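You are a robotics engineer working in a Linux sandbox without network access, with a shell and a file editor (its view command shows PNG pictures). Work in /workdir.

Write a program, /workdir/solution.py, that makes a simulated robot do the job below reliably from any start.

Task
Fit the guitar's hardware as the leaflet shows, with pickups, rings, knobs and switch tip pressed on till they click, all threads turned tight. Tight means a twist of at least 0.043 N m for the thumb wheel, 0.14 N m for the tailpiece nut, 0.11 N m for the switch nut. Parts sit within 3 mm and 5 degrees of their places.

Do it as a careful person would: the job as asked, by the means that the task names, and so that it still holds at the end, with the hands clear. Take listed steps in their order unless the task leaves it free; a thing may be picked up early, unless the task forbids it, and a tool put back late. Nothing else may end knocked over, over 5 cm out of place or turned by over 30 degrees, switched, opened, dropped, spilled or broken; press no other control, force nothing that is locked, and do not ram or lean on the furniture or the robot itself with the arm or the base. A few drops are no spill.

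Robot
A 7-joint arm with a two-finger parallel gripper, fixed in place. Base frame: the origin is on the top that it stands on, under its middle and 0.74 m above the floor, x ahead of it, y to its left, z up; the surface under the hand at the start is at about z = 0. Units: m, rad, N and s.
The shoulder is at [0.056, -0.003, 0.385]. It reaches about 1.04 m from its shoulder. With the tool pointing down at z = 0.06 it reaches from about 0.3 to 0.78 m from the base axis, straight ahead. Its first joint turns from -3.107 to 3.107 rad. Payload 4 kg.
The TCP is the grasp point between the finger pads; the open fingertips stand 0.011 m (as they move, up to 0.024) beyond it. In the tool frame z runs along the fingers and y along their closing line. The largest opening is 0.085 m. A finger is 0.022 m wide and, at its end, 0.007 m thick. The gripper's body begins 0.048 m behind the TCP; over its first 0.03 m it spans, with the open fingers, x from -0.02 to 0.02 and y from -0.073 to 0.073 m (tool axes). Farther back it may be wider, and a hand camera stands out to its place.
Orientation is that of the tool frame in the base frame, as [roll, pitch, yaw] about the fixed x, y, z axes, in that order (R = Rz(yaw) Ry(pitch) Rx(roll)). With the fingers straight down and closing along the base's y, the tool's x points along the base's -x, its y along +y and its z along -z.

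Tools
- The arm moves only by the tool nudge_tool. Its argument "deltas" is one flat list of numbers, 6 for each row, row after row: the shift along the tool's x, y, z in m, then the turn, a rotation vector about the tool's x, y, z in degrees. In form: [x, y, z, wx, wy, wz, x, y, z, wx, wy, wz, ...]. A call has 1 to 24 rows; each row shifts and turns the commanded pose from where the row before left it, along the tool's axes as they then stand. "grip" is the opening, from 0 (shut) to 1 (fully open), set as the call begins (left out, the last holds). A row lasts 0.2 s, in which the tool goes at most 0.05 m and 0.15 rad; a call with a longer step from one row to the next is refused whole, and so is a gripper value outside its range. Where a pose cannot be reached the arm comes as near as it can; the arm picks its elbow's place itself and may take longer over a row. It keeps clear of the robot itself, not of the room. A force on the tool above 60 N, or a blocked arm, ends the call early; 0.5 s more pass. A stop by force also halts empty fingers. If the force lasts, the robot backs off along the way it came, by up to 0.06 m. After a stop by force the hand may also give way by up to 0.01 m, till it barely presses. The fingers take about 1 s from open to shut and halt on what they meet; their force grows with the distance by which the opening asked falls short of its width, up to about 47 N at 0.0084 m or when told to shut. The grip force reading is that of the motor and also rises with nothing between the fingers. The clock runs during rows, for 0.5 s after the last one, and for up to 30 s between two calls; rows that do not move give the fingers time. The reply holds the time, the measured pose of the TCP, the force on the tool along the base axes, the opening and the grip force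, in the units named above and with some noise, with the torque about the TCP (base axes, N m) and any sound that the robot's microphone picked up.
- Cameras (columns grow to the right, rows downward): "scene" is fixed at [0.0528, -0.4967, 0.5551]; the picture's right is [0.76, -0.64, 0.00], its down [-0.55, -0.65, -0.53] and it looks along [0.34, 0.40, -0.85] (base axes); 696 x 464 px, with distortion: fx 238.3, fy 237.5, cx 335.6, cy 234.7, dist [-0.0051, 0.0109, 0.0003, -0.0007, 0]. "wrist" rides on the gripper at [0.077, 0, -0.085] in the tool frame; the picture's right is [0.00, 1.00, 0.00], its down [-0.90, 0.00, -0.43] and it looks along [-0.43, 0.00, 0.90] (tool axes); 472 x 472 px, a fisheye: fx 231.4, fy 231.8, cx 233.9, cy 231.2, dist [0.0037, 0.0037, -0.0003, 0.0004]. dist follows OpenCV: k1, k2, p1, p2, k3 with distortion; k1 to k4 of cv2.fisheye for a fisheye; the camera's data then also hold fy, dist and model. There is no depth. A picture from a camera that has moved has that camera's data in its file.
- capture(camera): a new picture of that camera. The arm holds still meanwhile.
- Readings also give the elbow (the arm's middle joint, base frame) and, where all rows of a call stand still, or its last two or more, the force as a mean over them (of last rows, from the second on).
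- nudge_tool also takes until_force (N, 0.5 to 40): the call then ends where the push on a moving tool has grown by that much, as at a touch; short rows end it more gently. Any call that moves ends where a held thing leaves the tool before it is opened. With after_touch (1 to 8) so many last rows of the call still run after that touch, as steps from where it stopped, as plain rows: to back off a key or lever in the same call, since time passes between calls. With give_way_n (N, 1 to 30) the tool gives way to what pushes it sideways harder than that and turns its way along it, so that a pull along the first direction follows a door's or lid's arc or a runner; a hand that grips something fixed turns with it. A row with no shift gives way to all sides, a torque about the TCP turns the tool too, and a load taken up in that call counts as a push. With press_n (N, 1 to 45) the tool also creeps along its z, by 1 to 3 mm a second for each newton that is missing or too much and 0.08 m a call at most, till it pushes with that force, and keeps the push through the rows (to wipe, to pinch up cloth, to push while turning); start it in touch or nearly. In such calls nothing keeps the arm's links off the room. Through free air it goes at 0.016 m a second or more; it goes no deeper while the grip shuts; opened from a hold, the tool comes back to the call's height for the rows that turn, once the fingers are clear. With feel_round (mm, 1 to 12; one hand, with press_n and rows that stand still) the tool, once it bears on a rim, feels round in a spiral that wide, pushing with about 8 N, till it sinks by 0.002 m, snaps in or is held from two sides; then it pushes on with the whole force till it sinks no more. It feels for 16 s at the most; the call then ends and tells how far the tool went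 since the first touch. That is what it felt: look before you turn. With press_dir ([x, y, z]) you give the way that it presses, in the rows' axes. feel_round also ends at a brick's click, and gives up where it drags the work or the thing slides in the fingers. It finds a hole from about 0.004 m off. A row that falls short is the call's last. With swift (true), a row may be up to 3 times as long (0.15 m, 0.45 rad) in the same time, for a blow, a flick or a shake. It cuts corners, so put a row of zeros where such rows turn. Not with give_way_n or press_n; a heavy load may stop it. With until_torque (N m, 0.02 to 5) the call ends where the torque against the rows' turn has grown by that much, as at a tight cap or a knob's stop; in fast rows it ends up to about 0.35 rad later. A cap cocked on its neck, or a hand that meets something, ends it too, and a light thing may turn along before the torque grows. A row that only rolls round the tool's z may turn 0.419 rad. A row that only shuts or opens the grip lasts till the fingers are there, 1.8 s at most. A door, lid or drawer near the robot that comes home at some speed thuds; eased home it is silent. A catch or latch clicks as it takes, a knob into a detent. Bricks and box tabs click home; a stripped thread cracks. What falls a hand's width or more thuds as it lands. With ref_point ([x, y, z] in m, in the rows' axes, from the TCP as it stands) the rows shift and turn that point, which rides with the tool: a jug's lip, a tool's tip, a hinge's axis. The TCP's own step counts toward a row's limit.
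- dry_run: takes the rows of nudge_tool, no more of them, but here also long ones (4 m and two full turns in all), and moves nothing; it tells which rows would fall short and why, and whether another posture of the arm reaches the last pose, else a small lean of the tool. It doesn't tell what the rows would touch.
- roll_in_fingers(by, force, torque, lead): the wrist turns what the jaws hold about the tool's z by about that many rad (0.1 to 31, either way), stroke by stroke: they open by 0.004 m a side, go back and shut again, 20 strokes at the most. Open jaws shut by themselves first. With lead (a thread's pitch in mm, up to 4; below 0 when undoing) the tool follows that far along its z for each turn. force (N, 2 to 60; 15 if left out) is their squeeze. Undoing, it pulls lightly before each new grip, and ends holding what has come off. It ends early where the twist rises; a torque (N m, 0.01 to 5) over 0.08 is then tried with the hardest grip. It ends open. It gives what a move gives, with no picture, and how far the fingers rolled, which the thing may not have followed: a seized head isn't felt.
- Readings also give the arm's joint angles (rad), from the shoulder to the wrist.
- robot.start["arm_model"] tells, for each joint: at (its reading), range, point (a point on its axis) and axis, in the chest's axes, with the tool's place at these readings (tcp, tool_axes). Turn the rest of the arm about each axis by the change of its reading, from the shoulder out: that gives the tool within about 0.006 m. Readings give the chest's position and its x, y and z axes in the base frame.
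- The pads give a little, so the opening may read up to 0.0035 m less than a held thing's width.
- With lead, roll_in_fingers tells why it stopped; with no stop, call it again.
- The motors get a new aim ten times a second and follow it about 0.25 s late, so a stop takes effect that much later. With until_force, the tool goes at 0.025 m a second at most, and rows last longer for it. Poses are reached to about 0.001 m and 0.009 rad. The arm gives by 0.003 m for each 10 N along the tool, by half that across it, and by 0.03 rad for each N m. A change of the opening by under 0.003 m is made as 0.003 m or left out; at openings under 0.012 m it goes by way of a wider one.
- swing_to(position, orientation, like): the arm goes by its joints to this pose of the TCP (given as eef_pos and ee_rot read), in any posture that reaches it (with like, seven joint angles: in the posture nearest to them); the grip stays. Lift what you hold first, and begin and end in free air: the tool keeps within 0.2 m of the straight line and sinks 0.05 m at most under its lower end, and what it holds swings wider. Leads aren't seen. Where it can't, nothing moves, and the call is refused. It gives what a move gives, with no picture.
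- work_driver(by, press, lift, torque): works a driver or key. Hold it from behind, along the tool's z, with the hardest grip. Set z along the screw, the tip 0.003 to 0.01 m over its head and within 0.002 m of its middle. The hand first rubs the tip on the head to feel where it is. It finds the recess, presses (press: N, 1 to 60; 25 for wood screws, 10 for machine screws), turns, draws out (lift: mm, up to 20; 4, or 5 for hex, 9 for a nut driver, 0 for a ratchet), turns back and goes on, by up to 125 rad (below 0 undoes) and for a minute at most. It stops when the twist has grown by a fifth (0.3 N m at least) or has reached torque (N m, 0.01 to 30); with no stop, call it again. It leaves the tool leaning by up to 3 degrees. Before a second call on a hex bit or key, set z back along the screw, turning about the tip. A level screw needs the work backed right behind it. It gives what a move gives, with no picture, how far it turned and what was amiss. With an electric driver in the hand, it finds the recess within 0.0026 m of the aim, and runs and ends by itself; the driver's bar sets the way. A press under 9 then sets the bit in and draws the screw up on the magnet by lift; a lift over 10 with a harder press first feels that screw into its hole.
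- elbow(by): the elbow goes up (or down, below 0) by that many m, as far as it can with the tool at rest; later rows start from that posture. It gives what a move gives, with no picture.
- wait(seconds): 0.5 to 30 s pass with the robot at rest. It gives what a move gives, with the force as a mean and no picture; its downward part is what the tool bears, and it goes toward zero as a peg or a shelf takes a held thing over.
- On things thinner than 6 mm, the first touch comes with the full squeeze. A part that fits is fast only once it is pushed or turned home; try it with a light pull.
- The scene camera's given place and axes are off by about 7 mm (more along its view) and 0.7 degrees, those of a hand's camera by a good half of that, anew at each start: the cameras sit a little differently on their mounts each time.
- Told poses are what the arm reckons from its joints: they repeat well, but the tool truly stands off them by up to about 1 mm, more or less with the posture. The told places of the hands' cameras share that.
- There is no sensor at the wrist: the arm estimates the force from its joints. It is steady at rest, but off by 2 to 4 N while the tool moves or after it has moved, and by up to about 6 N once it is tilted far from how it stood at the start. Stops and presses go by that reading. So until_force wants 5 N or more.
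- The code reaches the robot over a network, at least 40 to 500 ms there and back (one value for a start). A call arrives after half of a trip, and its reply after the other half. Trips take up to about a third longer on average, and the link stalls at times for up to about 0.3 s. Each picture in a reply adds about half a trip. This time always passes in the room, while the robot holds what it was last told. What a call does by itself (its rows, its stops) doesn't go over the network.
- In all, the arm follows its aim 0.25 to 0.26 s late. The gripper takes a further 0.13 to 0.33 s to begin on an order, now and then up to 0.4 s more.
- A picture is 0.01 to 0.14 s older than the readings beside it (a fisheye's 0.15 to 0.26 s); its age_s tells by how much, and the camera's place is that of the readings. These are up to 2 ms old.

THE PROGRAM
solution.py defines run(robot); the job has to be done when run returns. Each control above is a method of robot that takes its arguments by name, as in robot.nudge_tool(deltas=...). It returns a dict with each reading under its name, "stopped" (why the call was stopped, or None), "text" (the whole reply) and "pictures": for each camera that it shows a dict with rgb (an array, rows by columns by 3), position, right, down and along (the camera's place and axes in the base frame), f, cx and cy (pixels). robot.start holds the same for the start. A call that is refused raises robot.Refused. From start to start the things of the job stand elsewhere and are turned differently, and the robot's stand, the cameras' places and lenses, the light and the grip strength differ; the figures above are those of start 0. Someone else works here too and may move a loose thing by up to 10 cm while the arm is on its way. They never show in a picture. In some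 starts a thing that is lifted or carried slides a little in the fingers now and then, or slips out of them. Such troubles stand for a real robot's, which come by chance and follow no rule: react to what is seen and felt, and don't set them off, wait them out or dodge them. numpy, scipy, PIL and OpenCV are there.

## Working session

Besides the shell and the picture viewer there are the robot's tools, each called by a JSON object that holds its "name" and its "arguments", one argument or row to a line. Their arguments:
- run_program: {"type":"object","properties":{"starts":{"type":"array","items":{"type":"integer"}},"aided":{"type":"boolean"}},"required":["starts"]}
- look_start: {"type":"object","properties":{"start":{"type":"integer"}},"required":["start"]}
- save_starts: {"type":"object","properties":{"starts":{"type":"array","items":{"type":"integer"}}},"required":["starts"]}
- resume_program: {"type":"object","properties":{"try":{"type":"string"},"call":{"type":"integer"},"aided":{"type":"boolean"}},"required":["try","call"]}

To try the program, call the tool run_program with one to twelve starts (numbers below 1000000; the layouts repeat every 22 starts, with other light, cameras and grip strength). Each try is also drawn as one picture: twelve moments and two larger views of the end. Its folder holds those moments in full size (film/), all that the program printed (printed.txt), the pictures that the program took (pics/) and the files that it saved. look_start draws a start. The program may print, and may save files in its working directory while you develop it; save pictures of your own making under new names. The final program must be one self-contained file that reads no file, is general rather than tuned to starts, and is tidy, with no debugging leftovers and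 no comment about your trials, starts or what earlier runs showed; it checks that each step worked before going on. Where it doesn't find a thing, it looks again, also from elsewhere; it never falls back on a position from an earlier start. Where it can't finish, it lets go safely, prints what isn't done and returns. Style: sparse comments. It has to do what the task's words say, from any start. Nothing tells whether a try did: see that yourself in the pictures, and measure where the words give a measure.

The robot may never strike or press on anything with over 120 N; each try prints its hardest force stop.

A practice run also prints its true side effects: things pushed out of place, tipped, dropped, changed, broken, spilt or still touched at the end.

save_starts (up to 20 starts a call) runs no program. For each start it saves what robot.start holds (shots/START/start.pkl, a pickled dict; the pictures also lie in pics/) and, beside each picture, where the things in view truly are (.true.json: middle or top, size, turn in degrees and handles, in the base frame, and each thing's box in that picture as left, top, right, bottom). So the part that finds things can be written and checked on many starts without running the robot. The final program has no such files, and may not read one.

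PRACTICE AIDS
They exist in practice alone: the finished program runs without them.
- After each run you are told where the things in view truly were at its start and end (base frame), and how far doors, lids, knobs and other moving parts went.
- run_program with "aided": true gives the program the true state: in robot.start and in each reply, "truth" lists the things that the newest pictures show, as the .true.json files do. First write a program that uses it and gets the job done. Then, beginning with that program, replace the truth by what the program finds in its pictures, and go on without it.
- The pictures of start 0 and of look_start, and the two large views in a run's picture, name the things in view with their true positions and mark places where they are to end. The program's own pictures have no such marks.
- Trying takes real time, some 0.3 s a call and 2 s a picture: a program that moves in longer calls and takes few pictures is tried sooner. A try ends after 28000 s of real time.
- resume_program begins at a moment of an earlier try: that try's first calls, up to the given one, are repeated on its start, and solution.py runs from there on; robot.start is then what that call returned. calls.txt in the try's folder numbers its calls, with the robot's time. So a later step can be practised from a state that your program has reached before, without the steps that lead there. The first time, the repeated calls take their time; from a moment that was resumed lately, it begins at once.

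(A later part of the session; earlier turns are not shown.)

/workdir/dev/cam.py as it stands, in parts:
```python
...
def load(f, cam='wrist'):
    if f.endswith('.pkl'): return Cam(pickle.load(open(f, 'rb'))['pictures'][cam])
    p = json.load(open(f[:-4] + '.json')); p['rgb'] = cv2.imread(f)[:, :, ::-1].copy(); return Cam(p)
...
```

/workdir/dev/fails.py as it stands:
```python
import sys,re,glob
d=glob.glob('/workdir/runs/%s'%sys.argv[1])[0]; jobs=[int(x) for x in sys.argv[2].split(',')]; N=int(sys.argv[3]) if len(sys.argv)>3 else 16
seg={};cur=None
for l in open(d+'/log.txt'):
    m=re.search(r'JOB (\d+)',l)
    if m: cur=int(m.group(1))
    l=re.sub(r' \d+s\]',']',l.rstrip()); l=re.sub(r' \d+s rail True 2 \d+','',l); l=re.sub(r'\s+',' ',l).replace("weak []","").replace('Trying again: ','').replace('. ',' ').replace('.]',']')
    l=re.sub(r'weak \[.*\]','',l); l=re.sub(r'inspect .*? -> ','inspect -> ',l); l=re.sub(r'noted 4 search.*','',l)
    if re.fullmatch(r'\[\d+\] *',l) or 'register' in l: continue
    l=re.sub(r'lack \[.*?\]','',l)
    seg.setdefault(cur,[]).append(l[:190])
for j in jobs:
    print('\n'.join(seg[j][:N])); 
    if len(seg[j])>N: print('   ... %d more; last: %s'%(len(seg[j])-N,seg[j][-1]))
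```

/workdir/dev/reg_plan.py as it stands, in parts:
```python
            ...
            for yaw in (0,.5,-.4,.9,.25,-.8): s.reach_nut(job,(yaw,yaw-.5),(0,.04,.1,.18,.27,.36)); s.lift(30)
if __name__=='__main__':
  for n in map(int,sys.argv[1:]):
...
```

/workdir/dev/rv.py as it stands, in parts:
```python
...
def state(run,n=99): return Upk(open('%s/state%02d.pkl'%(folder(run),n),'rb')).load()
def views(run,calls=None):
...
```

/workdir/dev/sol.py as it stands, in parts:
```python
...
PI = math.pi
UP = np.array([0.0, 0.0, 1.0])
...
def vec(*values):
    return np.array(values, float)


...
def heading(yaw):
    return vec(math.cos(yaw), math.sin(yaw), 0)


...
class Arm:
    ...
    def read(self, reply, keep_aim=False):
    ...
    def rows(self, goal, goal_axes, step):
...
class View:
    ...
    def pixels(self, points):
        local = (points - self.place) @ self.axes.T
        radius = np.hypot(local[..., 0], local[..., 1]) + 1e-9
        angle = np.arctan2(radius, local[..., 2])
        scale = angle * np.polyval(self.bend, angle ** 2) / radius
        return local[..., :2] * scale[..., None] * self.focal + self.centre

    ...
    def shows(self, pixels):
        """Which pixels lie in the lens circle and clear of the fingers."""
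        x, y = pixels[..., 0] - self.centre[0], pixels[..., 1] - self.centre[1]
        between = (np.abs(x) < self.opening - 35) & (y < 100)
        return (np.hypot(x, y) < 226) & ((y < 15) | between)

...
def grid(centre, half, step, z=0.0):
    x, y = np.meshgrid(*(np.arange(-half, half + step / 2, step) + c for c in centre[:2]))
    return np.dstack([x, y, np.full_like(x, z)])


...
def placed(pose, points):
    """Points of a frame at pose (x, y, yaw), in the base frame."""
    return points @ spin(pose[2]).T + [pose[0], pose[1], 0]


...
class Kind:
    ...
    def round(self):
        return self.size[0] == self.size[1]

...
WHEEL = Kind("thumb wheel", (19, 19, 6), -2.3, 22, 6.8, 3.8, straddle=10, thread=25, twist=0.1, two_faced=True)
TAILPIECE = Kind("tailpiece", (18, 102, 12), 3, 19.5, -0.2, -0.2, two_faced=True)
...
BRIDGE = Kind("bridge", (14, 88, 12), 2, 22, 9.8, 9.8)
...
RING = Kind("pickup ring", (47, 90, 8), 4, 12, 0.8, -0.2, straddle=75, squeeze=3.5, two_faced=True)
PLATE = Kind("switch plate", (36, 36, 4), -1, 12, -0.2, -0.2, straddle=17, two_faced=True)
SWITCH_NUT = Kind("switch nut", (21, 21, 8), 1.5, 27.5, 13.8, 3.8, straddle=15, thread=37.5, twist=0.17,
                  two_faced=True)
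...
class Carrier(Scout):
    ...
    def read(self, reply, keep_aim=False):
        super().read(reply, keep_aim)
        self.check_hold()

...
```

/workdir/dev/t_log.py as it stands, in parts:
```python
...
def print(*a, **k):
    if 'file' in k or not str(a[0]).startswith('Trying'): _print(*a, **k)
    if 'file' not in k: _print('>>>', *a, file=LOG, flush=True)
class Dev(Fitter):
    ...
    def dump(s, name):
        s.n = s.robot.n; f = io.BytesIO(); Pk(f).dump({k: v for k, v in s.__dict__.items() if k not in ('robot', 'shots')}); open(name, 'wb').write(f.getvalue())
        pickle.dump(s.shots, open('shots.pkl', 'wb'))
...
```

```bash
cd /workdir && cat src/g_vision.py src/c_view.py
```

```text
# How the parts look: hue, lightness range, (inset, height) of their rims, and the marks
# (x, y, width, length) on their tops and undersides.
Look = namedtuple("Look", "hue light rims marks bores", defaults=((), ()))
GREY, CHROME, CREAM = (0.005, 0.01), (-0.005, 0.0), (0.02, 0.05)
GOLD, ORANGE, WOOD = (0.1, 0.22), (0.22, 0.09), (0.11, 0.08)
POLES = [(x, y, 5, 5) for x in (-9, 9) for y in np.arange(-2.5, 3) * 10.25]
SADDLES, SADDLES_HUE = [(0, 0, 5.5, 59)], (0.06, 0.13)


def holes(diameter, *places):
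    return [(0, y, diameter, diameter) for y in places or (0,)]


LOOKS = {
    WHEEL: Look(GOLD, (30, 255), [(0.5, 0), (0.5, 6.3)], holes(5.3), holes(5.3)),
    TAILPIECE: Look(GREY, (10, 90), [(0, 0), (0, 12)], holes(7.3, -41, 41), holes(7.3, -41, 41)),
    CAP: Look(CHROME, (50, 255), [(0.2, 0), (0.8, 8), (2.7, 11.5)], (), holes(6.5)),
    BRIDGE: Look(GREY, (50, 255), [(0.3, 0), (0, 9.3)], holes(6.6, -37, 37) + SADDLES, holes(6.6, -37, 37)),
    SILVER_PICKUP: Look(GREY, (55, 255), [(0.5, 0), (0.5, 26)], POLES),
    BLACK_PICKUP: Look(GREY, (5, 70), [(0.5, 0), (0.5, 26)], POLES),
    RING: Look(CREAM, (50, 255), [(0, 0), (0, 8)], [(0, 0, 39, 71)], [(0, 0, 39, 71)]),
    PLATE: Look(CREAM, (60, 255), [(0, 0), (0, 4)], holes(12.5), holes(12.5)),
    SWITCH_NUT: Look(GREY, (40, 255), [(0.3, 0), (0.3, 8)], holes(12.4), holes(12.4)),
    TIP: Look(ORANGE, (30, 200), [(0, 0), (0, 13), (2.3, 19)], (), holes(4.5)),
    GOLD_KNOB: Look(GOLD, (30, 255), [(0.5, 0), (1.2, 15.6)], (), holes(6.5)),
    BLACK_KNOB: Look(GREY, (5, 70), [(0.5, 0), (1.2, 15.6)], (), holes(6.5)),
    RAIL: Look(WOOD, (40, 200), [(0, 0), (0, 8)]),
}


def polygon(width, length, z, count=24):
    if width != length:
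        return np.c_[rectangle(width, length), np.full(4, z)]
    return vec(*(at_height(heading(2 * PI * i / count) * width / 2, z) for i in range(count)))


@lru_cache(None)
def wire_model(kind):
    """Points on a part's edges, each with its tangent and the normals of the two faces that meet there.

    A tangent's length is its weight, and a part's long edges weigh no more than its short ones."""
    (width, length, height), look, rows = kind.size, LOOKS[kind], []

    def add(starts, ends, ones, others):
        for start, end, one, other in zip(*np.broadcast_arrays(starts, ends, ones, others)):
            count = math.ceil(np.linalg.norm(end - start) / 4.8)
            tangent = (end - start) / count * [1, width / length, 1]
            rows.extend((start + (end - start) * (i + 0.5) / count, tangent, one, other) for i in range(count))

    rims = [polygon(width - 2 * inset, length - 2 * inset, z - height / 2) for inset, z in look.rims]
    faces = [np.cross(np.roll(low, -1, 0) - low, high - low) for low, high in zip(rims, rims[1:])]
    faces = [-UP] + [face / np.linalg.norm(face, axis=1, keepdims=True) for face in faces] + [UP]
    for rim, below, above in zip(rims, faces, faces[1:]):
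        add(rim, np.roll(rim, -1, 0), below, above)
    for low, high, face in zip(rims, rims[1:], faces[1:]):
        add(low, high, face, np.roll(face, 1, 0))
    for marks, rim, normal in ((look.marks, rims[-1], UP), (look.bores, rims[0], -UP)):
        for x, y, *size in marks:
            mark = polygon(*size, rim[0, 2], 12) + [x, y, 0]
            add(mark, np.roll(mark, -1, 0), normal, normal)
    return np.array(rows).transpose(1, 0, 2)


def visible_edges(part, view, solids):
    """The edge points that a view shows, the edges' directions in it, and their weights."""
    points, tangents, ones, others = wire_model(part.kind) @ part.axes.T
    sight = view.place - part.centre - points
    sight /= np.linalg.norm(sight, axis=1, keepdims=True)
    one, other, bend = (ones * sight).sum(1), (others * sight).sum(1), (ones * others).sum(1)
    inner = (np.minimum(one, other) > 0.15) * np.where(bend > 0.999, 1, 0.5 * (bend < 0.93))
    weights = np.where(one * other < 0, 1, inner)
    points, tangents, weights = points[weights > 0], tangents[weights > 0], weights[weights > 0]
    pixels = view.pixels(points + part.centre)
    run = (view.pixels(points + part.centre + tangents) - pixels) @ [1, 1j]
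    shown = view.shows(pixels) & ~hidden(solids, view.place, points + part.centre)
    weights = weights * np.abs(run) / (weights * np.abs(run)).sum()
    return points[shown], -np.exp(-2j * np.angle(run[shown])), weights[shown]


def blanked(view, parts, solids):
    """The view without the edges of these parts."""
    view, mask = copy(view), np.ones((*view.rgb.shape[:2], 1), np.float32)
    for part in parts:
        radius = round(1 + 2 * view.focal[0] / np.linalg.norm(view.place - part.centre))
        for pixel in view.pixels(part.centre + visible_edges(part, view, solids)[0]):
            cv2.circle(mask, pixel.round().astype(int).tolist(), radius, 0, -1)
    view.edges = [field * mask for field in view.edges]
    return view


def align(part, views, solids, spread, rounds=9):
    """Moves a part's model onto the edges in the views. Returns it with how well it fits as its score."""
    random, part, spread = np.random.default_rng(0), replace(part), vec(*spread)
    for step in range(rounds):
        if step % 3 == 0:
            models = [(view, *visible_edges(part, view, solids), part.axes) for view in views]
        tries = random.normal(size=(90, 6)) * spread * (np.arange(90) > 0)[:, None]
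        scores, total = np.zeros(len(tries)), 0.25
        for view, points, directions, weights, axes in models:
            if len(points):
                points = points @ axes @ part.axes.T
                moved = part.centre + points + tries[:, None, :3] + np.cross(tries[:, None, 3:], points)
                field = view.sample(view.pixels(moved), view.edges[step >= rounds // 3]) @ [1, 1j]
                scores += (field * directions).real @ weights
                total += weights.sum()
        best = tries[np.argsort(-scores)[:9]]
        mean = np.linspace(0.2, 0.0222, 9) @ best
        part.centre, part.axes = part.centre + mean[:3], rotation(mean[3:]) @ part.axes
        spread, part.score = 0.4 * spread + 0.6 * best.std(0), scores.max() / total
    return part


def hue_of(rgb):
    return -np.diff(rgb, axis=-1) / (rgb.sum(-1, keepdims=True) + 15)


def part_colours(part, views, solids):
    """The part's median colour in each view, taken just inside its edges."""
    points, tangents, ones, others = wire_model(part.kind)
    outer = (ones * others).sum(1) < 0.9
    points = np.vstack([(points + 2 * np.cross(normals, tangents) * sign / np.linalg.norm(tangents, axis=1)[:, None])[outer]
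                        for normals, sign in ((ones, -1), (others, 1))]) @ part.axes.T + part.centre
    normals, colours = np.vstack([ones[outer], others[outer]]) @ part.axes.T, []
    for view in views:
        sight, pixels = view.place - points, view.pixels(points)
        seen = ((normals * sight).sum(1) > 0.3 * np.linalg.norm(sight, axis=1)) & view.shows(pixels)
        seen &= ~hidden(solids, view.place, points)
        if seen.sum() > 4:
            colours.append(np.median(view.sample(pixels[None, seen])[0], 0))
    return np.array(colours).reshape(-1, 3)


def colour_match(part, views, solids):
    """From 0 to 1, how well the colours suit the kind. Glare in a view or two does not count."""
    look, colours = LOOKS[part.kind], part_colours(part, views, solids)
    if not len(colours):
        return 0.0
    hue_gap = np.quantile(np.linalg.norm(hue_of(colours) - look.hue, axis=1), 0.3)
    light = np.quantile(colours.mean(1), 0.35)
    light_gap = math.log(np.clip(light, *look.light) / (light + 1e-3))
    return math.exp(-(hue_gap / (0.06 + 0.25 * math.hypot(*look.hue))) ** 2 - (light_gap / 0.5) ** 2)


def read_poles(part, views):
    """The pickup as its upper face shows it. Poles are brighter than a black cover and darker than a silver one."""
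    axes, contrasts = part.axes if part.tilt < PI / 2 else part.axes @ FLIP, [0.0]
    poles = vec(*((x, y, 13) for x, y, _, _ in POLES))
    for view in views:
        on, off = (view.pixels(part.centre + points @ axes.T) for points in (poles, poles * [0.45, 1, 1]))
        light = view.sample(np.stack([on, off])).sum(2) + 9
        contrasts += list(np.log(light[0] / light[1])[view.shows(on)])
    contrast = np.mean(contrasts)
    if part.tumbled and abs(contrast) < 0.09:
        return replace(part, axes=axes @ FLIP)
    return replace(part, axes=axes, kind=BLACK_PICKUP if contrast > 0 else SILVER_PICKUP)


def resting(kind, tumbled):
    """The ways that a part can lie on a level, as axes."""
    step = min(7 / kind.size[1], 0.35)
    rolls = [0.0, PI] if tumbled and not kind.two_faced else [0.0]
    ways = list(product([0.0] if kind.round else np.arange(0, PI, step), rolls))
    if kind is TIP or (tumbled and kind.size[2] > kind.size[0] / 4):
        ways += [(yaw, PI / 2) for yaw in np.arange(0, 2 * PI, step)]
    return [spin(yaw) @ rotation([0, roll, 0]) for yaw, roll in ways]


def leaning(axes):
    return [rotation(tilt * heading(side)) @ axes for tilt in (0.25, 0.52) for side in np.arange(12) * PI / 6]


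def sweep(kind, turns, feet, views, solids):
    """A part for each of these turns, on the one of these points where it fits best."""
    parts, middle = [], feet.mean(0)
    for axes in turns:
        part, scores, total = Part(kind, middle, axes), np.zeros(len(feet)), 0.25
        rise = part.extent(UP) * UP
        part.centre = middle + rise
        for view in views:
            points, directions, weights = visible_edges(part, view, solids)
            if len(points):
                offsets = view.pixels(part.centre + points) - view.pixels(part.centre)
                field = view.sample(view.pixels(feet + rise)[:, None] + offsets, view.edges[0])
                scores += field.reshape(len(feet), -1) @ np.float32((weights * directions.conj()).view(float))
                total += weights.sum()
        parts.append(Part(kind, feet[scores.argmax()] + rise, axes, scores.max() / total))
    return best_first(parts)


def recognise(guess, views, room):
    """The part of the guess's kind that best explains the views near it."""
    kind, solids, supports = guess.kind, room.screens(), room.supports(guess.centre)
    may_lean = guess.tumbled or (kind in (WHEEL, PLATE, SWITCH_NUT) and RAIL.size[2] in supports)
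    starts = []
    if may_lean or kind is TIP:
        turns, heights = resting(kind, guess.tumbled), supports
        if guess.tumbled:
            turns += leaning(guess.axes)
            heights = np.arange(guess.centre[2] + 3, max(-2, guess.centre[2] - 16 - max(kind.size) / 4), -3)
        elif may_lean:
            turns += leaning(np.eye(3))
            heights = supports + [z + 3 for z in supports]
        feet = np.vstack([grid(guess.centre, 7.5, 1.5, z).reshape(-1, 3) for z in heights])
        starts = sweep(kind, turns, feet, views, solids)[:5]
    level = [guess.settled(z) for z in supports]
    level += [part.settled(min(supports, key=lambda z: abs(z - part.bottom))) for part in starts]
    fits = [align(part, views, solids, (2.5, 2.5, 0, 0, 0, 0 if kind.round and part.flat else 3 / max(kind.size)))
            for part in level]
    for start in starts if may_lean else ():
        part = align(start, views, solids, (1, 1, 1, *[2.5 / max(kind.size)] * 3))
        part.score *= 0.92
        fits.append(part.settled(part.bottom) if part.flat else part)
    part = max(fits, key=lambda part: part.score * (1 if part.tilt < 1 or kind is TIP else 0.92))
    if kind.two_faced and part.axes[:, 2] @ guess.axes[:, 2] < 0:
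        part.axes = part.axes @ FLIP
    part.tumbled = guess.tumbled
    if kind in (SILVER_PICKUP, BLACK_PICKUP) and abs(part.axes[2, 2]) > 0.6:
        part = read_poles(part, views)
    return replace(part, score=part.score * colour_match(part, views, solids))


def nearest_views(views, point, solids, count=5):
    views = [view for view in views if view.shows(view.pixels(point))]
    return sorted(views, key=lambda view: np.linalg.norm(view.place - point) ** 2 / view.place[2]
                  + 400 * hidden(solids, view.place, point[None])[0])[:count]


def layer(views, solids, points):
    """The edges and hues that the views agree on at a level grid of points."""
    edges, hues, count = 0, 0, 0.3
    for view in views:
        rgb, shown = view.plan(points)
        coarse = points[2::5, 2::5].reshape(-1, 3)
        near = np.linalg.norm(coarse - view.place, axis=1) < 1.65 * view.place[2]
        near[near] = ~hidden(solids, view.place, coarse[near])
        near = cv2.resize(np.float32(near).reshape(points[2::5, 2::5].shape[:2]), shown.shape[::-1])
        weight = cv2.erode(near * shown, np.ones((3, 3)))[..., None]
        edges, hues, count = edges + weight * edge_field(rgb), hues + weight * hue_of(rgb), count + weight
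    return edges / count, hues / count


def rim_scores(kind, yaw, edges, step):
    """How well the edges of a part's top match at each place of a layer."""
    points, tangents, _, others = wire_model(kind) @ spin(yaw).T
    half = math.ceil(math.hypot(*kind.size[:2]) / 2 / step) + 2
    kernel, top = np.zeros((2 * half + 1,) * 2, complex), others[:, 2] > 0.99
    run = tangents[top] @ [1, 1j, 0]
    for share in (-0.33, 0, 0.33):
        columns, rows = np.round((points[top] + share * tangents[top])[:, :2] / step + half).astype(int).T
        np.add.at(kernel, (rows, columns), -run ** 2 / np.abs(run) / np.abs(run).sum() / 3)
    return sum(cv2.filter2D(edges[..., i], -1, part, borderType=cv2.BORDER_CONSTANT)
               for i, part in enumerate((kernel.real, kernel.imag)))


def guesses(kind, layers):
    """The likeliest places and yaws of a kind; a layer is (points, yaw, step, edges, hues)."""
    found = []
    for points, turn, step, edges, hues in layers:
        yaws = [0.0] if kind.round else np.arange(0, PI, 7 / kind.size[1])
        best, best_yaw = np.full(edges.shape[:2], -1.0), np.zeros(edges.shape[:2])
        for yaw in yaws:
            scores = rim_scores(kind, yaw, edges, step)
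            best_yaw[scores > best] = yaw
            best = np.maximum(best, scores)
        if kind.round or kind is BRIDGE:
            hue, radius = (SADDLES_HUE, 1.5) if kind is BRIDGE else (LOOKS[kind].hue, kind.size[0] / 2 - 3)
            band = cv2.circle(np.zeros((25, 25)), (12, 12), round(radius / step), 1)
            gap = np.linalg.norm(cv2.filter2D(hues, -1, band / band.sum()) - hue, axis=2)
            best = (best + 0.2 * (kind is TIP)) * np.exp(-(gap / (0.06 + 0.4 * math.hypot(*hue))) ** 2)
        peaks = (best == cv2.dilate(best, np.ones((9, 9)))) & (best > 0.1)
        found += [Part(kind, place, spin(turn + yaw), score)
                  for place, yaw, score in zip(points[peaks], best_yaw[peaks], best[peaks])]
    return distinct(best_first(found)[:60])


def clash(one, other):
    """Whether two parts claim the same place."""
    if one.kind is not other.kind and any(part.tumbled and not part.flat for part in (one, other)):
        return np.linalg.norm(one.centre - other.centre) < 10
    return any(gaps(a.centre[None], np.array([b.solid()]))[0, 0] < max(min(a.kind.size[:2]) / 2 - 12, -2.5)
               for a, b in ((one, other), (other, one)))


def distinct(parts, known=()):
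    """The parts that clash with none before them and with no known one."""
    kept = list(known)
    for part in parts:
        if not any(clash(part, other) for other in kept):
            kept.append(part)
    return kept[len(known):]


def best_first(parts):
    return sorted(parts, key=lambda part: -part.score)


def find_parts(views, room, kinds, box):
    """The parts of each kind that may stand on the table, within a box of the table's frame."""
    solids, step, pose, heights = room.screens(), 1.6, room.frame, vec(7, 14, 23)
    x, y = np.meshgrid(*(np.arange(*ends, step) for ends in box))
    grids = [placed(pose, np.dstack([x, y, np.full_like(x, z)])) for z in heights]
    layers = [(points, pose[2], step, *layer(views, solids, points)) for points in grids]
    for kind in kinds:
        own = [layers[np.argmin(np.abs(heights - kind.size[2]))]]
        found = [guess for guess in guesses(kind, layers if kind.round else own) if room.supports(guess.centre)[0] < 20]
        yield from (recognise(guess, nearest_views(views, guess.centre, solids), room)
                    for guess in found[:10 if kind.round else 6])


def find_stray(views, room, kind, box, tumbled):
    """Where a part may have got to within a box of the table's frame, on the table or on anything else."""
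    solids, found = room.screens(), []
    known = [part for part in room.loose if part.score > 0.4] + room.fitted_parts()
    views = [blanked(view, known, solids) for view in views]
    for x, y in product(*(np.arange(low + 20, high, 40) for low, high in box)):
        middle = room.place(x, y)
        levels = {z for corner in rectangle(30, 30) for z in room.supports(room.place(*(corner + (x, y))))}
        for z in {8 * (z // 8): z for z in sorted(levels, reverse=True)}.values():
            near = nearest_views(views, at_height(middle, z + 8), solids, 4)
            feet = placed(room.frame, grid((x, y), 20, 2.0, z).reshape(-1, 3))
            for part in distinct(sweep(kind, resting(kind, tumbled), feet, near, solids[:0])[:8])[:2]:
                found.append(replace(part, score=part.score * colour_match(part, near, solids)))
    found = distinct(best_first(found)[:40], [doubt for doubt in room.doubts if doubt.kind is kind])
    return [recognise(replace(guess, tumbled=tumbled), nearest_views(views, guess.centre, solids), room)
            for guess in found[:8]]


def measure(guess, views, room):
    """What close views show near a guess: a part of its kind or of a similar one, or None."""
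    similar = WHEEL, CAP, SWITCH_NUT, GOLD_KNOB, BLACK_KNOB
    views = [blanked(view, room.fitted_parts(), room.screens()) for view in views]
    part = best_first(recognise(replace(guess, kind=kind), views, room)
                      for kind in (similar if guess.kind in similar else [guess.kind]))[0]
    return part if part.score > 0.27 else None


def find_stand_ups(views, pose):
    """The solids of the leaflet and the plan, by their white feet beyond the guitar's mat."""
    depth, length, height = STAND_UP
    x, y = np.meshgrid(np.arange(170, 330, 1.5), np.arange(-680, 680, 5.0))
    steps = []
    for view in views:
        rgb, shown = view.plan(placed(pose, np.dstack([x, y, 0 * x])))
        light = np.log(rgb.mean(2) + 10)
        steps.append(np.ma.array(cv2.Sobel(light, -1, 1, 0, ksize=1), mask=~shown))
    steps, feet = np.clip(np.ma.median(np.ma.stack(steps), 0).filled(0), 0, 0.2), []
    for slope in np.arange(-0.2, 0.2, 0.005):
        line = np.zeros((length // 5, 61), np.float32)
        line[np.arange(len(line)), np.round(30 + slope * np.linspace(-0.5, 0.5, len(line)) * length / 1.5).astype(int)] = 1
        match = cv2.filter2D(steps, -1, line / len(line), borderType=cv2.BORDER_CONSTANT)
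        feet += zip(match.max(1), x[0, match.argmax(1)], y[:, 0], np.full(len(y), -slope))
    solids, taken = [], []
    for score, foot_x, foot_y, yaw in sorted(feet, reverse=True):
        if score > 0.08 and all(abs(foot_y - other) > 0.9 * length for other in taken):
            taken.append(foot_y)
            middle = placed(pose, vec(foot_x, foot_y, 0) + depth / 2 * heading(yaw))
            solids.append(prism(middle, pose[2] + yaw, (depth, length + 20), height, run=depth / height))
    return solids[:2]
def edge_field(rgb):
    """Edges as unit vectors at twice their normals' angles, fading where they are faint."""
    dx, dy = (cv2.Scharr(rgb, -1, *order) / 32 for order in ((1, 0), (0, 1)))
    energy = (dx * dx + dy * dy).mean(2)
    scale = 2 * cv2.GaussianBlur(energy, None, 1.5) + 3 * np.median(energy[energy > 0.01]) + 4
    field = np.dstack([(dx * dx - dy * dy).mean(2), 2 * (dx * dy).mean(2)]) / scale[..., None]
    return field / np.sqrt(np.linalg.norm(field, axis=2, keepdims=True) + 0.1)


class View:
    """A picture of the hand's fisheye camera; mount corrects the camera's told pose."""

    def __init__(self, picture, opening, mount, gains):
        self.rgb, self.opening = np.asarray(picture["rgb"], np.float32) * np.float32(gains), opening
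        self.told = (np.array(picture["position"]) * 1000,
                     np.array([picture["right"], picture["down"], picture["along"]], float))
        self.focal = vec(picture["f"], picture.get("fy", picture["f"]))
        self.centre = vec(picture["cx"], picture["cy"])
        self.bend = np.r_[np.array(picture["dist"], float)[3::-1], 1]
        self.remount(mount)

    @cached_property
    def edges(self):
        field = edge_field(self.rgb)
        return cv2.GaussianBlur(field, None, 1.3), field

    def remount(self, mount):
        place, axes = self.told
        self.place, self.axes = place + axes.T @ mount[:3], rotation(mount[3:] / 1000) @ axes

    def pixels(self, points):
        local = (points - self.place) @ self.axes.T
        radius = np.hypot(local[..., 0], local[..., 1]) + 1e-9
        angle = np.arctan2(radius, local[..., 2])
        scale = angle * np.polyval(self.bend, angle ** 2) / radius
        return local[..., :2] * scale[..., None] * self.focal + self.centre

    def rays(self, pixels):
        flat = (pixels - self.centre) / self.focal
        radius = angle = np.linalg.norm(flat, axis=-1, keepdims=True) + 1e-9
        for _ in range(3):
            angle = radius / np.polyval(self.bend, angle ** 2)
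        return np.concatenate([flat / radius * np.sin(angle), np.cos(angle)], -1) @ self.axes

    def ground(self, pixels, z):
        rays = self.rays(pixels)
        return self.place + rays * (z - self.place[2]) / rays[..., 2:]

    def shows(self, pixels):
        """Which pixels lie in the lens circle and clear of the fingers."""
        x, y = pixels[..., 0] - self.centre[0], pixels[..., 1] - self.centre[1]
        between = (np.abs(x) < self.opening - 35) & (y < 100)
        return (np.hypot(x, y) < 226) & ((y < 15) | between)

    def sample(self, pixels, layer=None):
        layer = self.rgb if layer is None else layer
        return cv2.remap(layer, pixels.astype(np.float32), None, cv2.INTER_LINEAR)

    def plan(self, points):
        """The colours at a grid of points, and which of them are in view."""
        pixels = self.pixels(points)
        return self.sample(pixels), self.shows(pixels)


def grid(centre, half, step, z=0.0):
    x, y = np.meshgrid(*(np.arange(-half, half + step / 2, step) + c for c in centre[:2]))
    return np.dstack([x, y, np.full_like(x, z)])


def blueness(rgb):
    return (rgb[..., 2] - rgb[..., 0]) / (rgb[..., 2] + rgb[..., 0] + 10)


def white_balance(views):
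    """Gains that make the table, the commonest dull colour, a neutral mid grey."""
    colours = np.concatenate([rgb[shown] for rgb, shown in
                              (view.plan(grid(view.place, 350, 7.0)) for view in views)])
    colours = colours[(colours.min(1) > 60) & (colours.max(1) < 230) & (np.abs(blueness(colours)) < 0.15)]
    grey = np.median(colours, 0)
    for _ in range(3):
        grey = np.median(colours[np.abs(blueness(colours) - blueness(grey)) < 0.04], 0)
    return np.float32(125 / grey)
```

```bash
cd /workdir && cat > tmp/r11.py <<'E'
import sys; sys.path.insert(0,'dev')
from rv import *
def crops(run,lo,hi,loc,half=45,scale=4):
    V=views(run,set(range(lo,hi+1))); fr=state(run)['room'].frame; p=placed(fr,vec(*loc)); out=[]
    for n,v in V.items():
        px=v.pixels(p); 
        if not v.shows(px): continue
        r=half*v.focal[0]/np.linalg.norm(v.place-p)
        M=np.array([[150/r,0,150-px[0]*150/r],[0,150/r,150-px[1]*150/r]])
        im=cv2.warpAffine(np.clip(v.rgb*1.3,0,255).astype(np.uint8),M,(300,300),flags=cv2.INTER_CUBIC); cv2.putText(im,str(n),(4,16),0,.5,(255,255,0),1); out.append(im)
    return out
def sheet(rows,name):
    w=max(map(len,rows)); cv2.imwrite(name,np.vstack([np.hstack(r+[np.zeros_like(r[0])]*(w-len(r))) for r in rows])[:,:,::-1])
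if __name__=='__main__':
    sheet([crops('044_start54',450,469,(203,-180,6),58)[:4],crops('044_start54',502,521,(189,-175,6),58)[:4],
       crops('044_start44',345,362,(-135,-206,19),18)[:4],crops('044_start44',464,488,(50,409,3),18)[:4]],'tmp/v1.png')
E
python tmp/r11.py
```

```text
(no output)
```

View /workdir/tmp/v1.png

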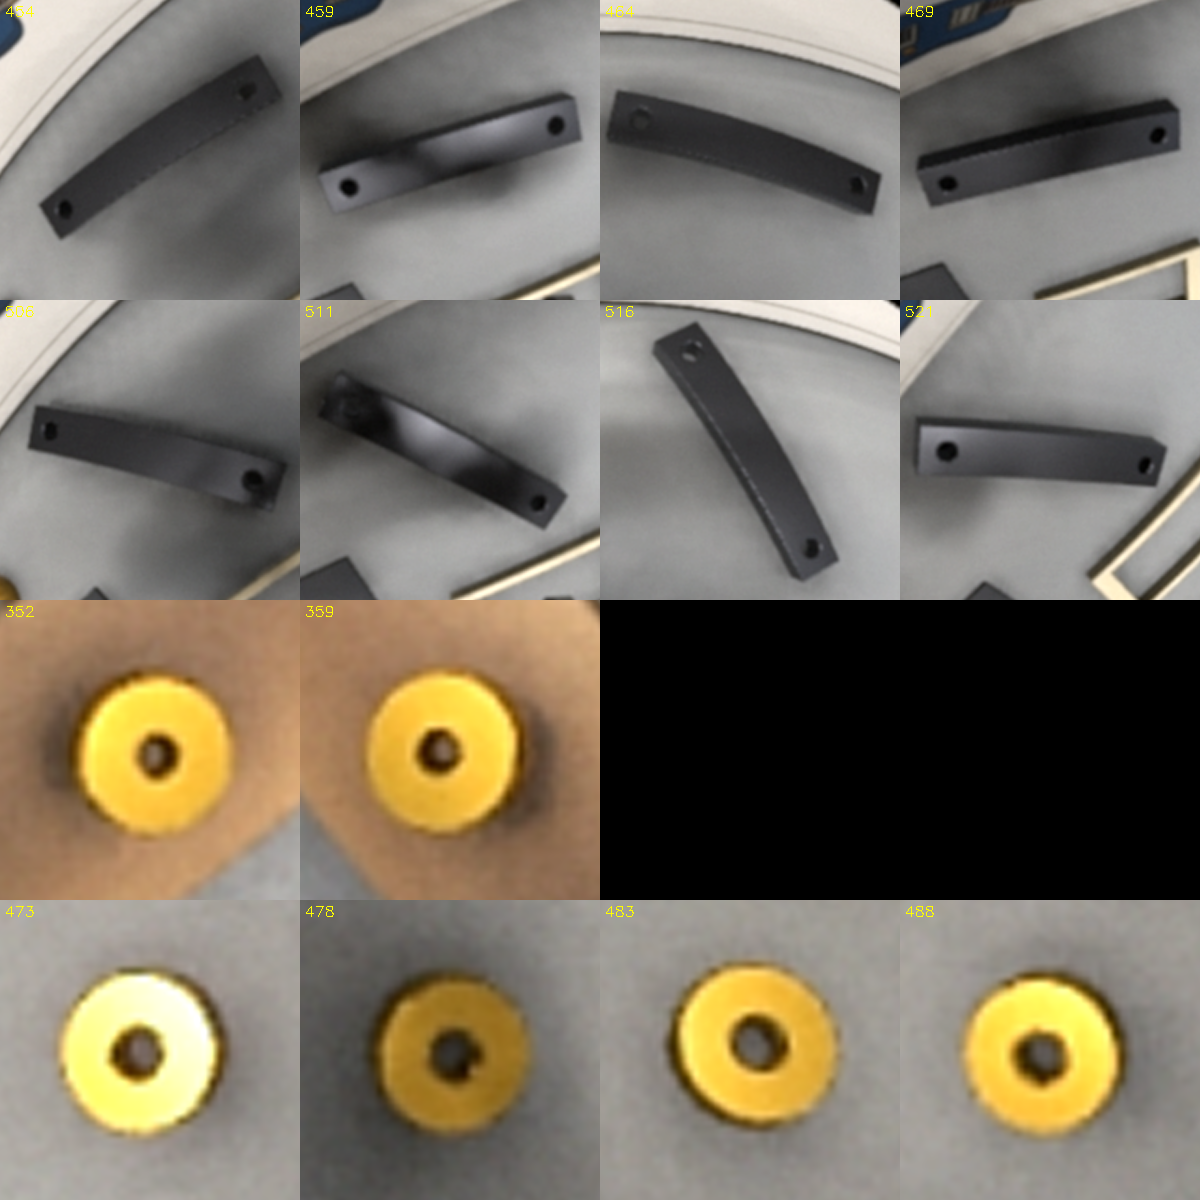

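```bash
cd /workdir && python dev/fails.py 044_start54 10 12; cat > tmp/r12.py <<'E'
import sys; sys.path.insert(0,'dev'); sys.path.insert(0,'tmp')
from rv import *
import re
NAMES={'guitar bridge':BRIDGE,'guitar tailpiece':TAILPIECE,'switch plate':PLATE,'pickup ring':RING,'thumb wheel':WHEEL,'switch nut':SWITCH_NUT}
# index of close looks at two-faced parts, by truth
idx=[]
for d in sorted(glob.glob('runs/044_*')+glob.glob('runs/030_*')):
    try: S=pickle.load(open(d+'/shots.pkl','rb'))
    except: continue
    T=open(d+'/trace.txt').read().split('\n'); ins={int(b.split()[0]) for a,b in zip(T,T[1:]) if 'capture' in b and 'inspect' in a}
    for n,told,focal,centre,bend,opening,truth in S:
        if n in ins:
            for t in truth:
                c=np.array(t['centre'])*1000; v=c-told[0]
                if t['name'] in NAMES and np.linalg.norm(v)<240 and (t['tilt']<3 or t['tilt']>177):
                    x,y,z=told[1]@v
                    if abs(x)<.25*z and -1.0*z<y<-.1*z: idx.append((d[5:],n,t['name'],t['tilt'],c,t['yaw']))
pickle.dump(idx,open('tmp/idx.pkl','wb'))
import collections
print(collections.Counter((i[2],i[3]>90) for i in idx))
for name in NAMES: print(name,sorted({(i[0][-2:]+'/'+i[0][1:3],tuple(i[4].round(-1).astype(int).tolist())) for i in idx if i[2]==name and i[3]>90})[:14])
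E
python tmp/r12.py
```

```text
[3183] JOB 10 switch plate
[3206] inspect -> switch plate 1.00 [-134 -257 18] t0 err [ 0.8 -0.1 0 ] dyaw 0 tilt 0
[3206] pick [-255 5.7] w 36 47
[3219] DROP u 0.35 at [ 38 -131 125]
>>> the switch plate left the fingers
[3239] found ['switch plate 0.73 [ 52 -128 5] t8*'] truth [([52, -129, 4], 174)]
[3262] inspect -> switch plate 1.00 [ 52 -129 5] t7* err [0.1 0.2 0.7] dyaw 0 tilt 174
[3262] turn by -8.7
[3310] inspect -> switch plate 1.00 [ 52 -129 5] t7* err [0.1 0 0.6] dyaw 0 tilt 174
[3310] pick [-265 5.7] w 36 47 [ -0 -12 0]
[3326] put down switch plate 1.00 [ 110 -210 2] t0* [-219.4 0.1]
[3326] turn by 9.2
   ... 5 more; last: [3419] touch -0.4 home -0.2 [-196.4 2.3]
Counter({('pickup ring', False): 169, ('thumb wheel', False): 157, ('switch nut', False): 81, ('thumb wheel', True): 79, ('switch plate', False): 78, ('guitar tailpiece', False): 52, ('guitar bridge', False): 49, ('switch plate', True): 13, ('guitar tailpiece', True): 7, ('switch nut', True): 1, ('guitar bridge', True): 1})
guitar bridge [('54/44', (-10, -410, 10))]
guitar tailpiece [('54/44', (490, -250, 10)), ('57/44', (130, -510, 10)), ('57/44', (300, 130, 50)), ('58/44', (350, 90, 50)), ('60/44', (460, 60, 10))]
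switch plate [('12/30', (310, -200, 0)), ('14/30', (350, -130, 40)), ('17/30', (320, -140, 0)), ('17/30', (330, -140, 0))]
pickup ring []
thumb wheel [('10/30', (280, -90, 30)), ('10/30', (290, -90, 30)), ('10/30', (290, -80, 30)), ('10/30', (320, -80, 30)), ('10/30', (330, -80, 30)), ('10/30', (330, -70, 30)), ('10/30', (340, -70, 30)), ('10/30', (350, -70, 30)), ('12/30', (160, -170, 10)), ('12/30', (230, -20, 30)), ('12/30', (250, -20, 30)), ('12/30', (260, -20, 30)), ('14/30', (320, 70, 50)), ('14/30', (330, 70, 50))]
switch nut [('45/44', (380, -30, 50))]
```

```bash
cd /workdir && cat > tmp/r13.py <<'E'
import sys; sys.path.insert(0,'dev'); sys.path.insert(0,'tmp')
from rv import *
idx=pickle.load(open('tmp/idx.pkl','rb'))
NAMES={'guitar bridge':BRIDGE,'guitar tailpiece':TAILPIECE,'switch plate':PLATE,'pickup ring':RING,'thumb wheel':WHEEL,'switch nut':SWITCH_NUT}
rng=np.random.default_rng(1); rows=[]
def plan(i,half):
    run,n,name,tilt,c,yaw=i; v=views(run,{n})[n]; k=NAMES[name]; c=c+k.size[2]/2*UP
    if not k.round: c=c+heading(np.radians(yaw)+PI/2)*(41 if k is TAILPIECE else 37)*(1 if k is not RING else 1)
    g=grid(c,half,half/100,c[2])[:200,:200]; im=cv2.remap(v.rgb,v.pixels(g).astype(np.float32),None,cv2.INTER_CUBIC)
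    im=np.clip(im/np.quantile(im,.97)*230,0,255).astype(np.uint8); cv2.putText(im,'%s %d'%(run[-2:],tilt),(2,12),0,.4,(255,0,0),1); return im
for name,half in (('guitar tailpiece',10),('switch plate',12),('switch nut',12)):
    for fl in (False,True):
        I=[i for i in idx if i[2]==name and (i[3]>90)==fl]; I=[I[j] for j in rng.permutation(len(I))[:7]]
        r=[plan(i,half) for i in I]; rows.append(r)
from r11 import sheet, crops
rows[-1]+=[cv2.resize(c,(200,200)) for c in crops('044_start45',1593,1615,(-130,-343,8),12)]
sheet(rows,'tmp/v1.png')
E
python tmp/r13.py
```

```text
(no output)
```

View /workdir/tmp/v1.png

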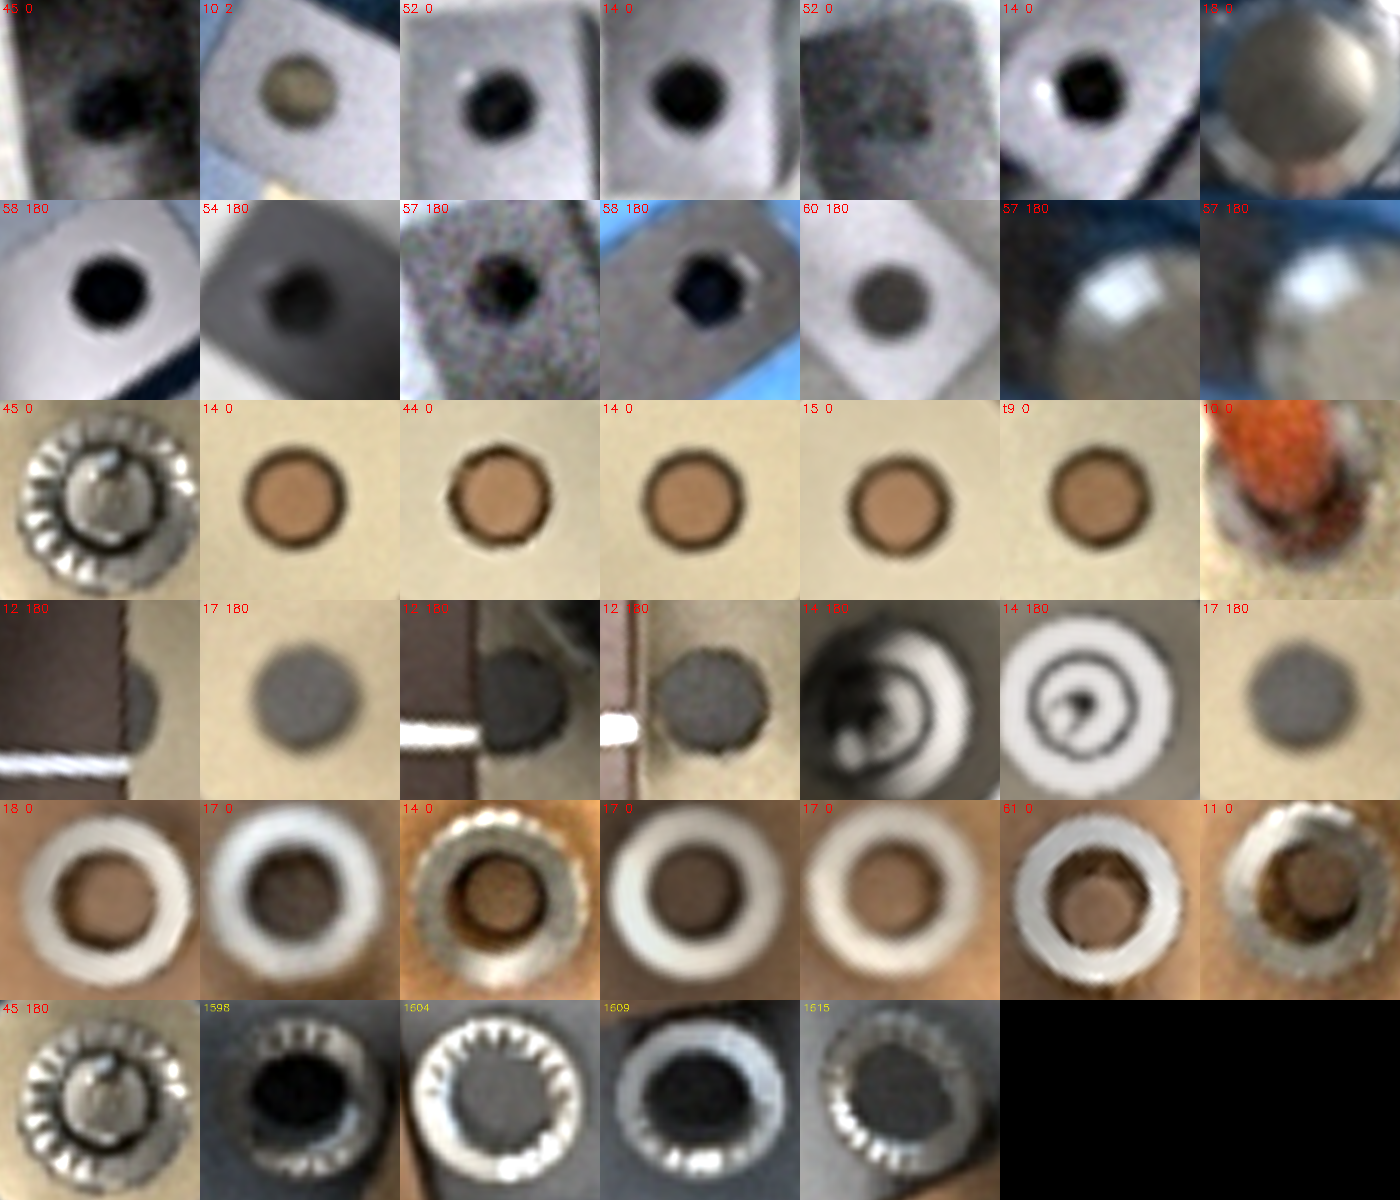

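```bash
cd /workdir && python dev/fails.py 044_start57 4 12; echo; python dev/fails.py 044_start58 12 22; echo; python dev/fails.py 044_start61 6 30; echo;  python dev/fails.py 044_start44 14 3; python dev/fails.py 044_start44 13 12; grep -A3 -h "DROP" runs/044_*/log.txt | grep found | sed 's/.*found//' | cut -c1-150 | sort | awk '{printf "%s\n",$0}' | grep -i "wheel\|switch nut\|bridge"
```

```text
[805] JOB 4 tailpiece nut
[830] inspect -> None None
[844] found ['tailpiece nut 0.24 [173 299 9] t104*'] truth [([-1024, -69, -730], 90), ([39, 201, 62], 0)]
[865] inspect -> None None
[879] found ['tailpiece nut 0.22 [158 181 6] t89*'] truth [([-1024, -69, -730], 90), ([39, 201, 62], 0)]
[898] inspect -> None None
[912] found ['tailpiece nut 0.20 [158 216 12] t86*'] truth [([-1024, -69, -730], 90), ([39, 201, 62], 0)]
[912] turn by 16.2
[953] inspect -> None None
[967] found ['tailpiece nut 0.25 [159 167 13] t90*'] truth [([-1024, -69, -730], 90), ([37, 212, 62], 0)]
[988] inspect -> None None
[1002] found ['tailpiece nut 0.23 [158 69 8] t80*'] truth [([-1024, -69, -730], 90), ([37, 212, 62], 0)]
   ... 60 more; last: >>> FAILED 4 tailpiece nut dev: one survey only

[6871] JOB 12 switch tip
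[6891] inspect -> switch tip 1.00 [-225 -363 6] t90 err [ 0.2 -0.5 0 ] dyaw 0 tilt 90
[6891] pick [76.7 37.2] w 12 23
[6902] DROP u 0.22 at [ -61 -475 125]
>>> the switch tip left the fingers
[6922] found [] truth []
[6927] touch None home 18 [-196.3 0.2]
>>> the switch tip is not on its place
[6946] found [] truth []
[7019] noted 19 survey  
[7043] inspect -> None None
[7061] found [] truth [([-17, -526, 52], 90)]
[7061] turn by -9.9
[7162] noted 23 survey  
[7162] turn by 21.8
>>> FAILED 12 switch tip dev: one survey only

[1089] JOB 6 silver pickup
[1109] inspect -> silver pickup 1.00 [-142 411 13] t0 err [-0.8 0.3 0 ] dyaw 0 tilt 0
[1109] pick [-211.7 10.3] w 38 49
[1121] DROP u 0.45 at [-23 251 125]
>>> the silver pickup left the fingers
[1141] found ['silver pickup 0.34 [ -3 235 52] t98*'] truth [([-268, 302, 13], 0), ([-2, 229, 63], 29)]
[1148] touch None home -13.8 [-180.6 15.5]
>>> the silver pickup is not on its place
[1171] found [] truth [([-268, 302, 13], 0), ([-2, 229, 63], 29)]
[1186] inspect -> silver pickup 1.00 [ -3 231 54] t114* err [-0.4 2.7 -8.8] dyaw -4 tilt 29
[1192] drag silver pickup 1.00 [ -3 231 54] t114* True silver pickup 1.00 [ -3 231 54] t114* [-135.9 -0 ]
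[1207] inspect -> None None
[1220] found ['silver pickup 0.29 [-6 94 32] t174*'] truth [([-268, 302, 13], 0), ([-2, 230, 63], 29)]
[1245] inspect -> None None
[1262] found ['silver pickup 0.25 [-15 -41 34] t91*'] truth [([-268, 302, 13], 0), ([-2, 230, 63], 29)]
[1285] inspect -> silver pickup 1.00 [-16 -40 38] t87*
[1285] drag silver pickup 1.00 [-16 -40 38] t87* False silver pickup 1.00 [-16 -40 38] t87* [49.7 -0.2]
[1346] noted 17 survey  
[1367] inspect -> silver pickup 1.00 [ 246 -442 14] t0*
[1374] drag silver pickup 1.00 [ 246 -442 14] t0* True silver pickup 1.00 [ 246 -442 14] t0* [89.5 -0.2]
[1395] inspect -> silver pickup 1.00 [ 253 -445 22] t88*
[1402] drag silver pickup 1.00 [ 253 -445 22] t88* True silver pickup 1.00 [ 253 -445 22] t88* [89.5 0.2]
[1423] inspect -> None None
[1437] found ['silver pickup 0.18 [ 365 -558 39] t111*'] truth [([-268, 302, 13], 0), ([-2, 230, 63], 29)]
[1453] inspect -> None None
[1467] found [] truth [([-268, 302, 13], 0), ([-2, 230, 63], 29)]
[1467] turn by -10.1
[1570] noted 23 survey  
[1584] inspect -> silver pickup 1.00 [ 7 236 49] t91* err [ 2.5 8.1 -14.4] dyaw 36 tilt 29
[1584] drag silver pickup 1.00 [ 7 236 49] t91* False silver pickup 1.00 [ 7 236 49] t91* [-141.9 0.1]
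   ... 2 more; last: >>> FAILED 6 silver pickup dev: one survey only

[7633] JOB 14 gold knob
[7657] inspect -> gold knob 1.00 [-172 72 10] t170* err [-0.5 -0.1 0.3] dyaw 0 tilt 169
[7657] drag gold knob 1.00 [-172 72 10] t170* False gold knob 1.00 [-172 72 10] t170* [-108.2 31.6]
   ... 9 more; last: >>> FAILED 14 gold knob dev: one survey only
[7483] JOB 13 gold knob
[7504] inspect -> gold knob 1.00 [ -70 -156 8] t0 err [-0.1 -0.8 0 ] dyaw 0 tilt 0
[7504] pick [30 37.2] w 25 36
[7520] put down gold knob 1.00 [ 90 -270 8] t0 [-221.9 37.2]
[7536] inspect -> gold knob 1.00 [ 89 -270 8] t0 err [ 0.1 -0.1 0 ] dyaw 0 tilt 0
[7536] pick [-225 20.6] w 25 36
[7548] DROP u 0.58 at [-25 62 125]
>>> the gold knob left the fingers
[7572] found ['gold knob 0.51 [-174 71 11] t0*'] truth [([-172, 72, 10], 169), ([-232, -454, 8], 0), ([192, -177, 8], 0), ([-49, -316, 8], 0)]
[7588] inspect -> gold knob 1.00 [-232 -455 8] t0 err [-0.2 -0.9 0 ] dyaw 0 tilt 0
[7588] pick [-240 20.6] w 25 36
[7611] put on [-165.1 20.4]
   ... 2 more; last: [7632] touch 1.8 home 1.8 [-164.9 20.5] clicked
 ['bridge 0.28 [16. 89. 45.] t77*'] truth [([16, 91, 45], 13)]
 ['bridge 0.36 [242. -74.   5.] t98*'] truth [([177, -95, 8], 6)]
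 ['bridge 0.45 [ 19. 138.  45.] t180*'] truth [([18, 137, 49], 0)]
 ['bridge 0.47 [196. -95.   6.] t0*'] truth [([195, -95, 6], 0)]
 ['bridge 0.49 [ 25. 108.  51.] t88*'] truth [([25, 108, 50], 90)]
 ['bridge 0.50 [ 178. -178.    7.] t90*'] truth [([180, -178, 7], 90)]
 ['switch nut 0.36 [-18. -55.  48.] t86*'] truth [([82, -45, 61], 0)]
 ['switch nut 0.38 [-20. -55.  50.] t91*'] truth [([77, -45, 61], 0)]
 ['switch nut 0.48 [ 60. -76.  49.] t13*'] truth [([60, -76, 49], 12)]
 ['switch nut 0.48 [ 71. -75.  49.] t12*'] truth [([70, -75, 49], 12)]
 ['switch nut 0.59 [-130. -343.    4.] t0*'] truth []
 ['switch nut 0.64 [-133. -305.   20.] t0*'] truth [([-133, -306, 20], 0)]
 ['switch nut 0.67 [  41. -156.    4.] t0*'] truth [([40, -155, 4], 0)]
 ['switch nut 0.70 [  65. -108.    7.] t0*'] truth [([64, -107, 7], 0)]
 ['thumb wheel 0.41 [ 56. 156.  46.] t0*'] truth [([55, 156, 46], 180), ([-136, -206, 19], 0)]
 ['thumb wheel 0.55 [ 36. 150.  54.] t13*'] truth [([35, 149, 53], 0), ([-124, -196, 11], 0)]
 ['thumb wheel 0.58 [-21. -51.  58.] t0*'] truth [([37, 149, 50], 0), ([-21, -53, 57], 0)]
 ['thumb wheel 0.69 [-127. -169.   11.] t0*'] truth [([-126, -169, 11], 0), ([-135, -206, 19], 0)]
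 ['thumb wheel 0.71 [ 21. 138.  46.] t0*'] truth []
 ['thumb wheel 0.73 [-10.  67.  46.] t0*'] truth [([37, 149, 50], 0), ([-10, 66, 46], 0)]
```

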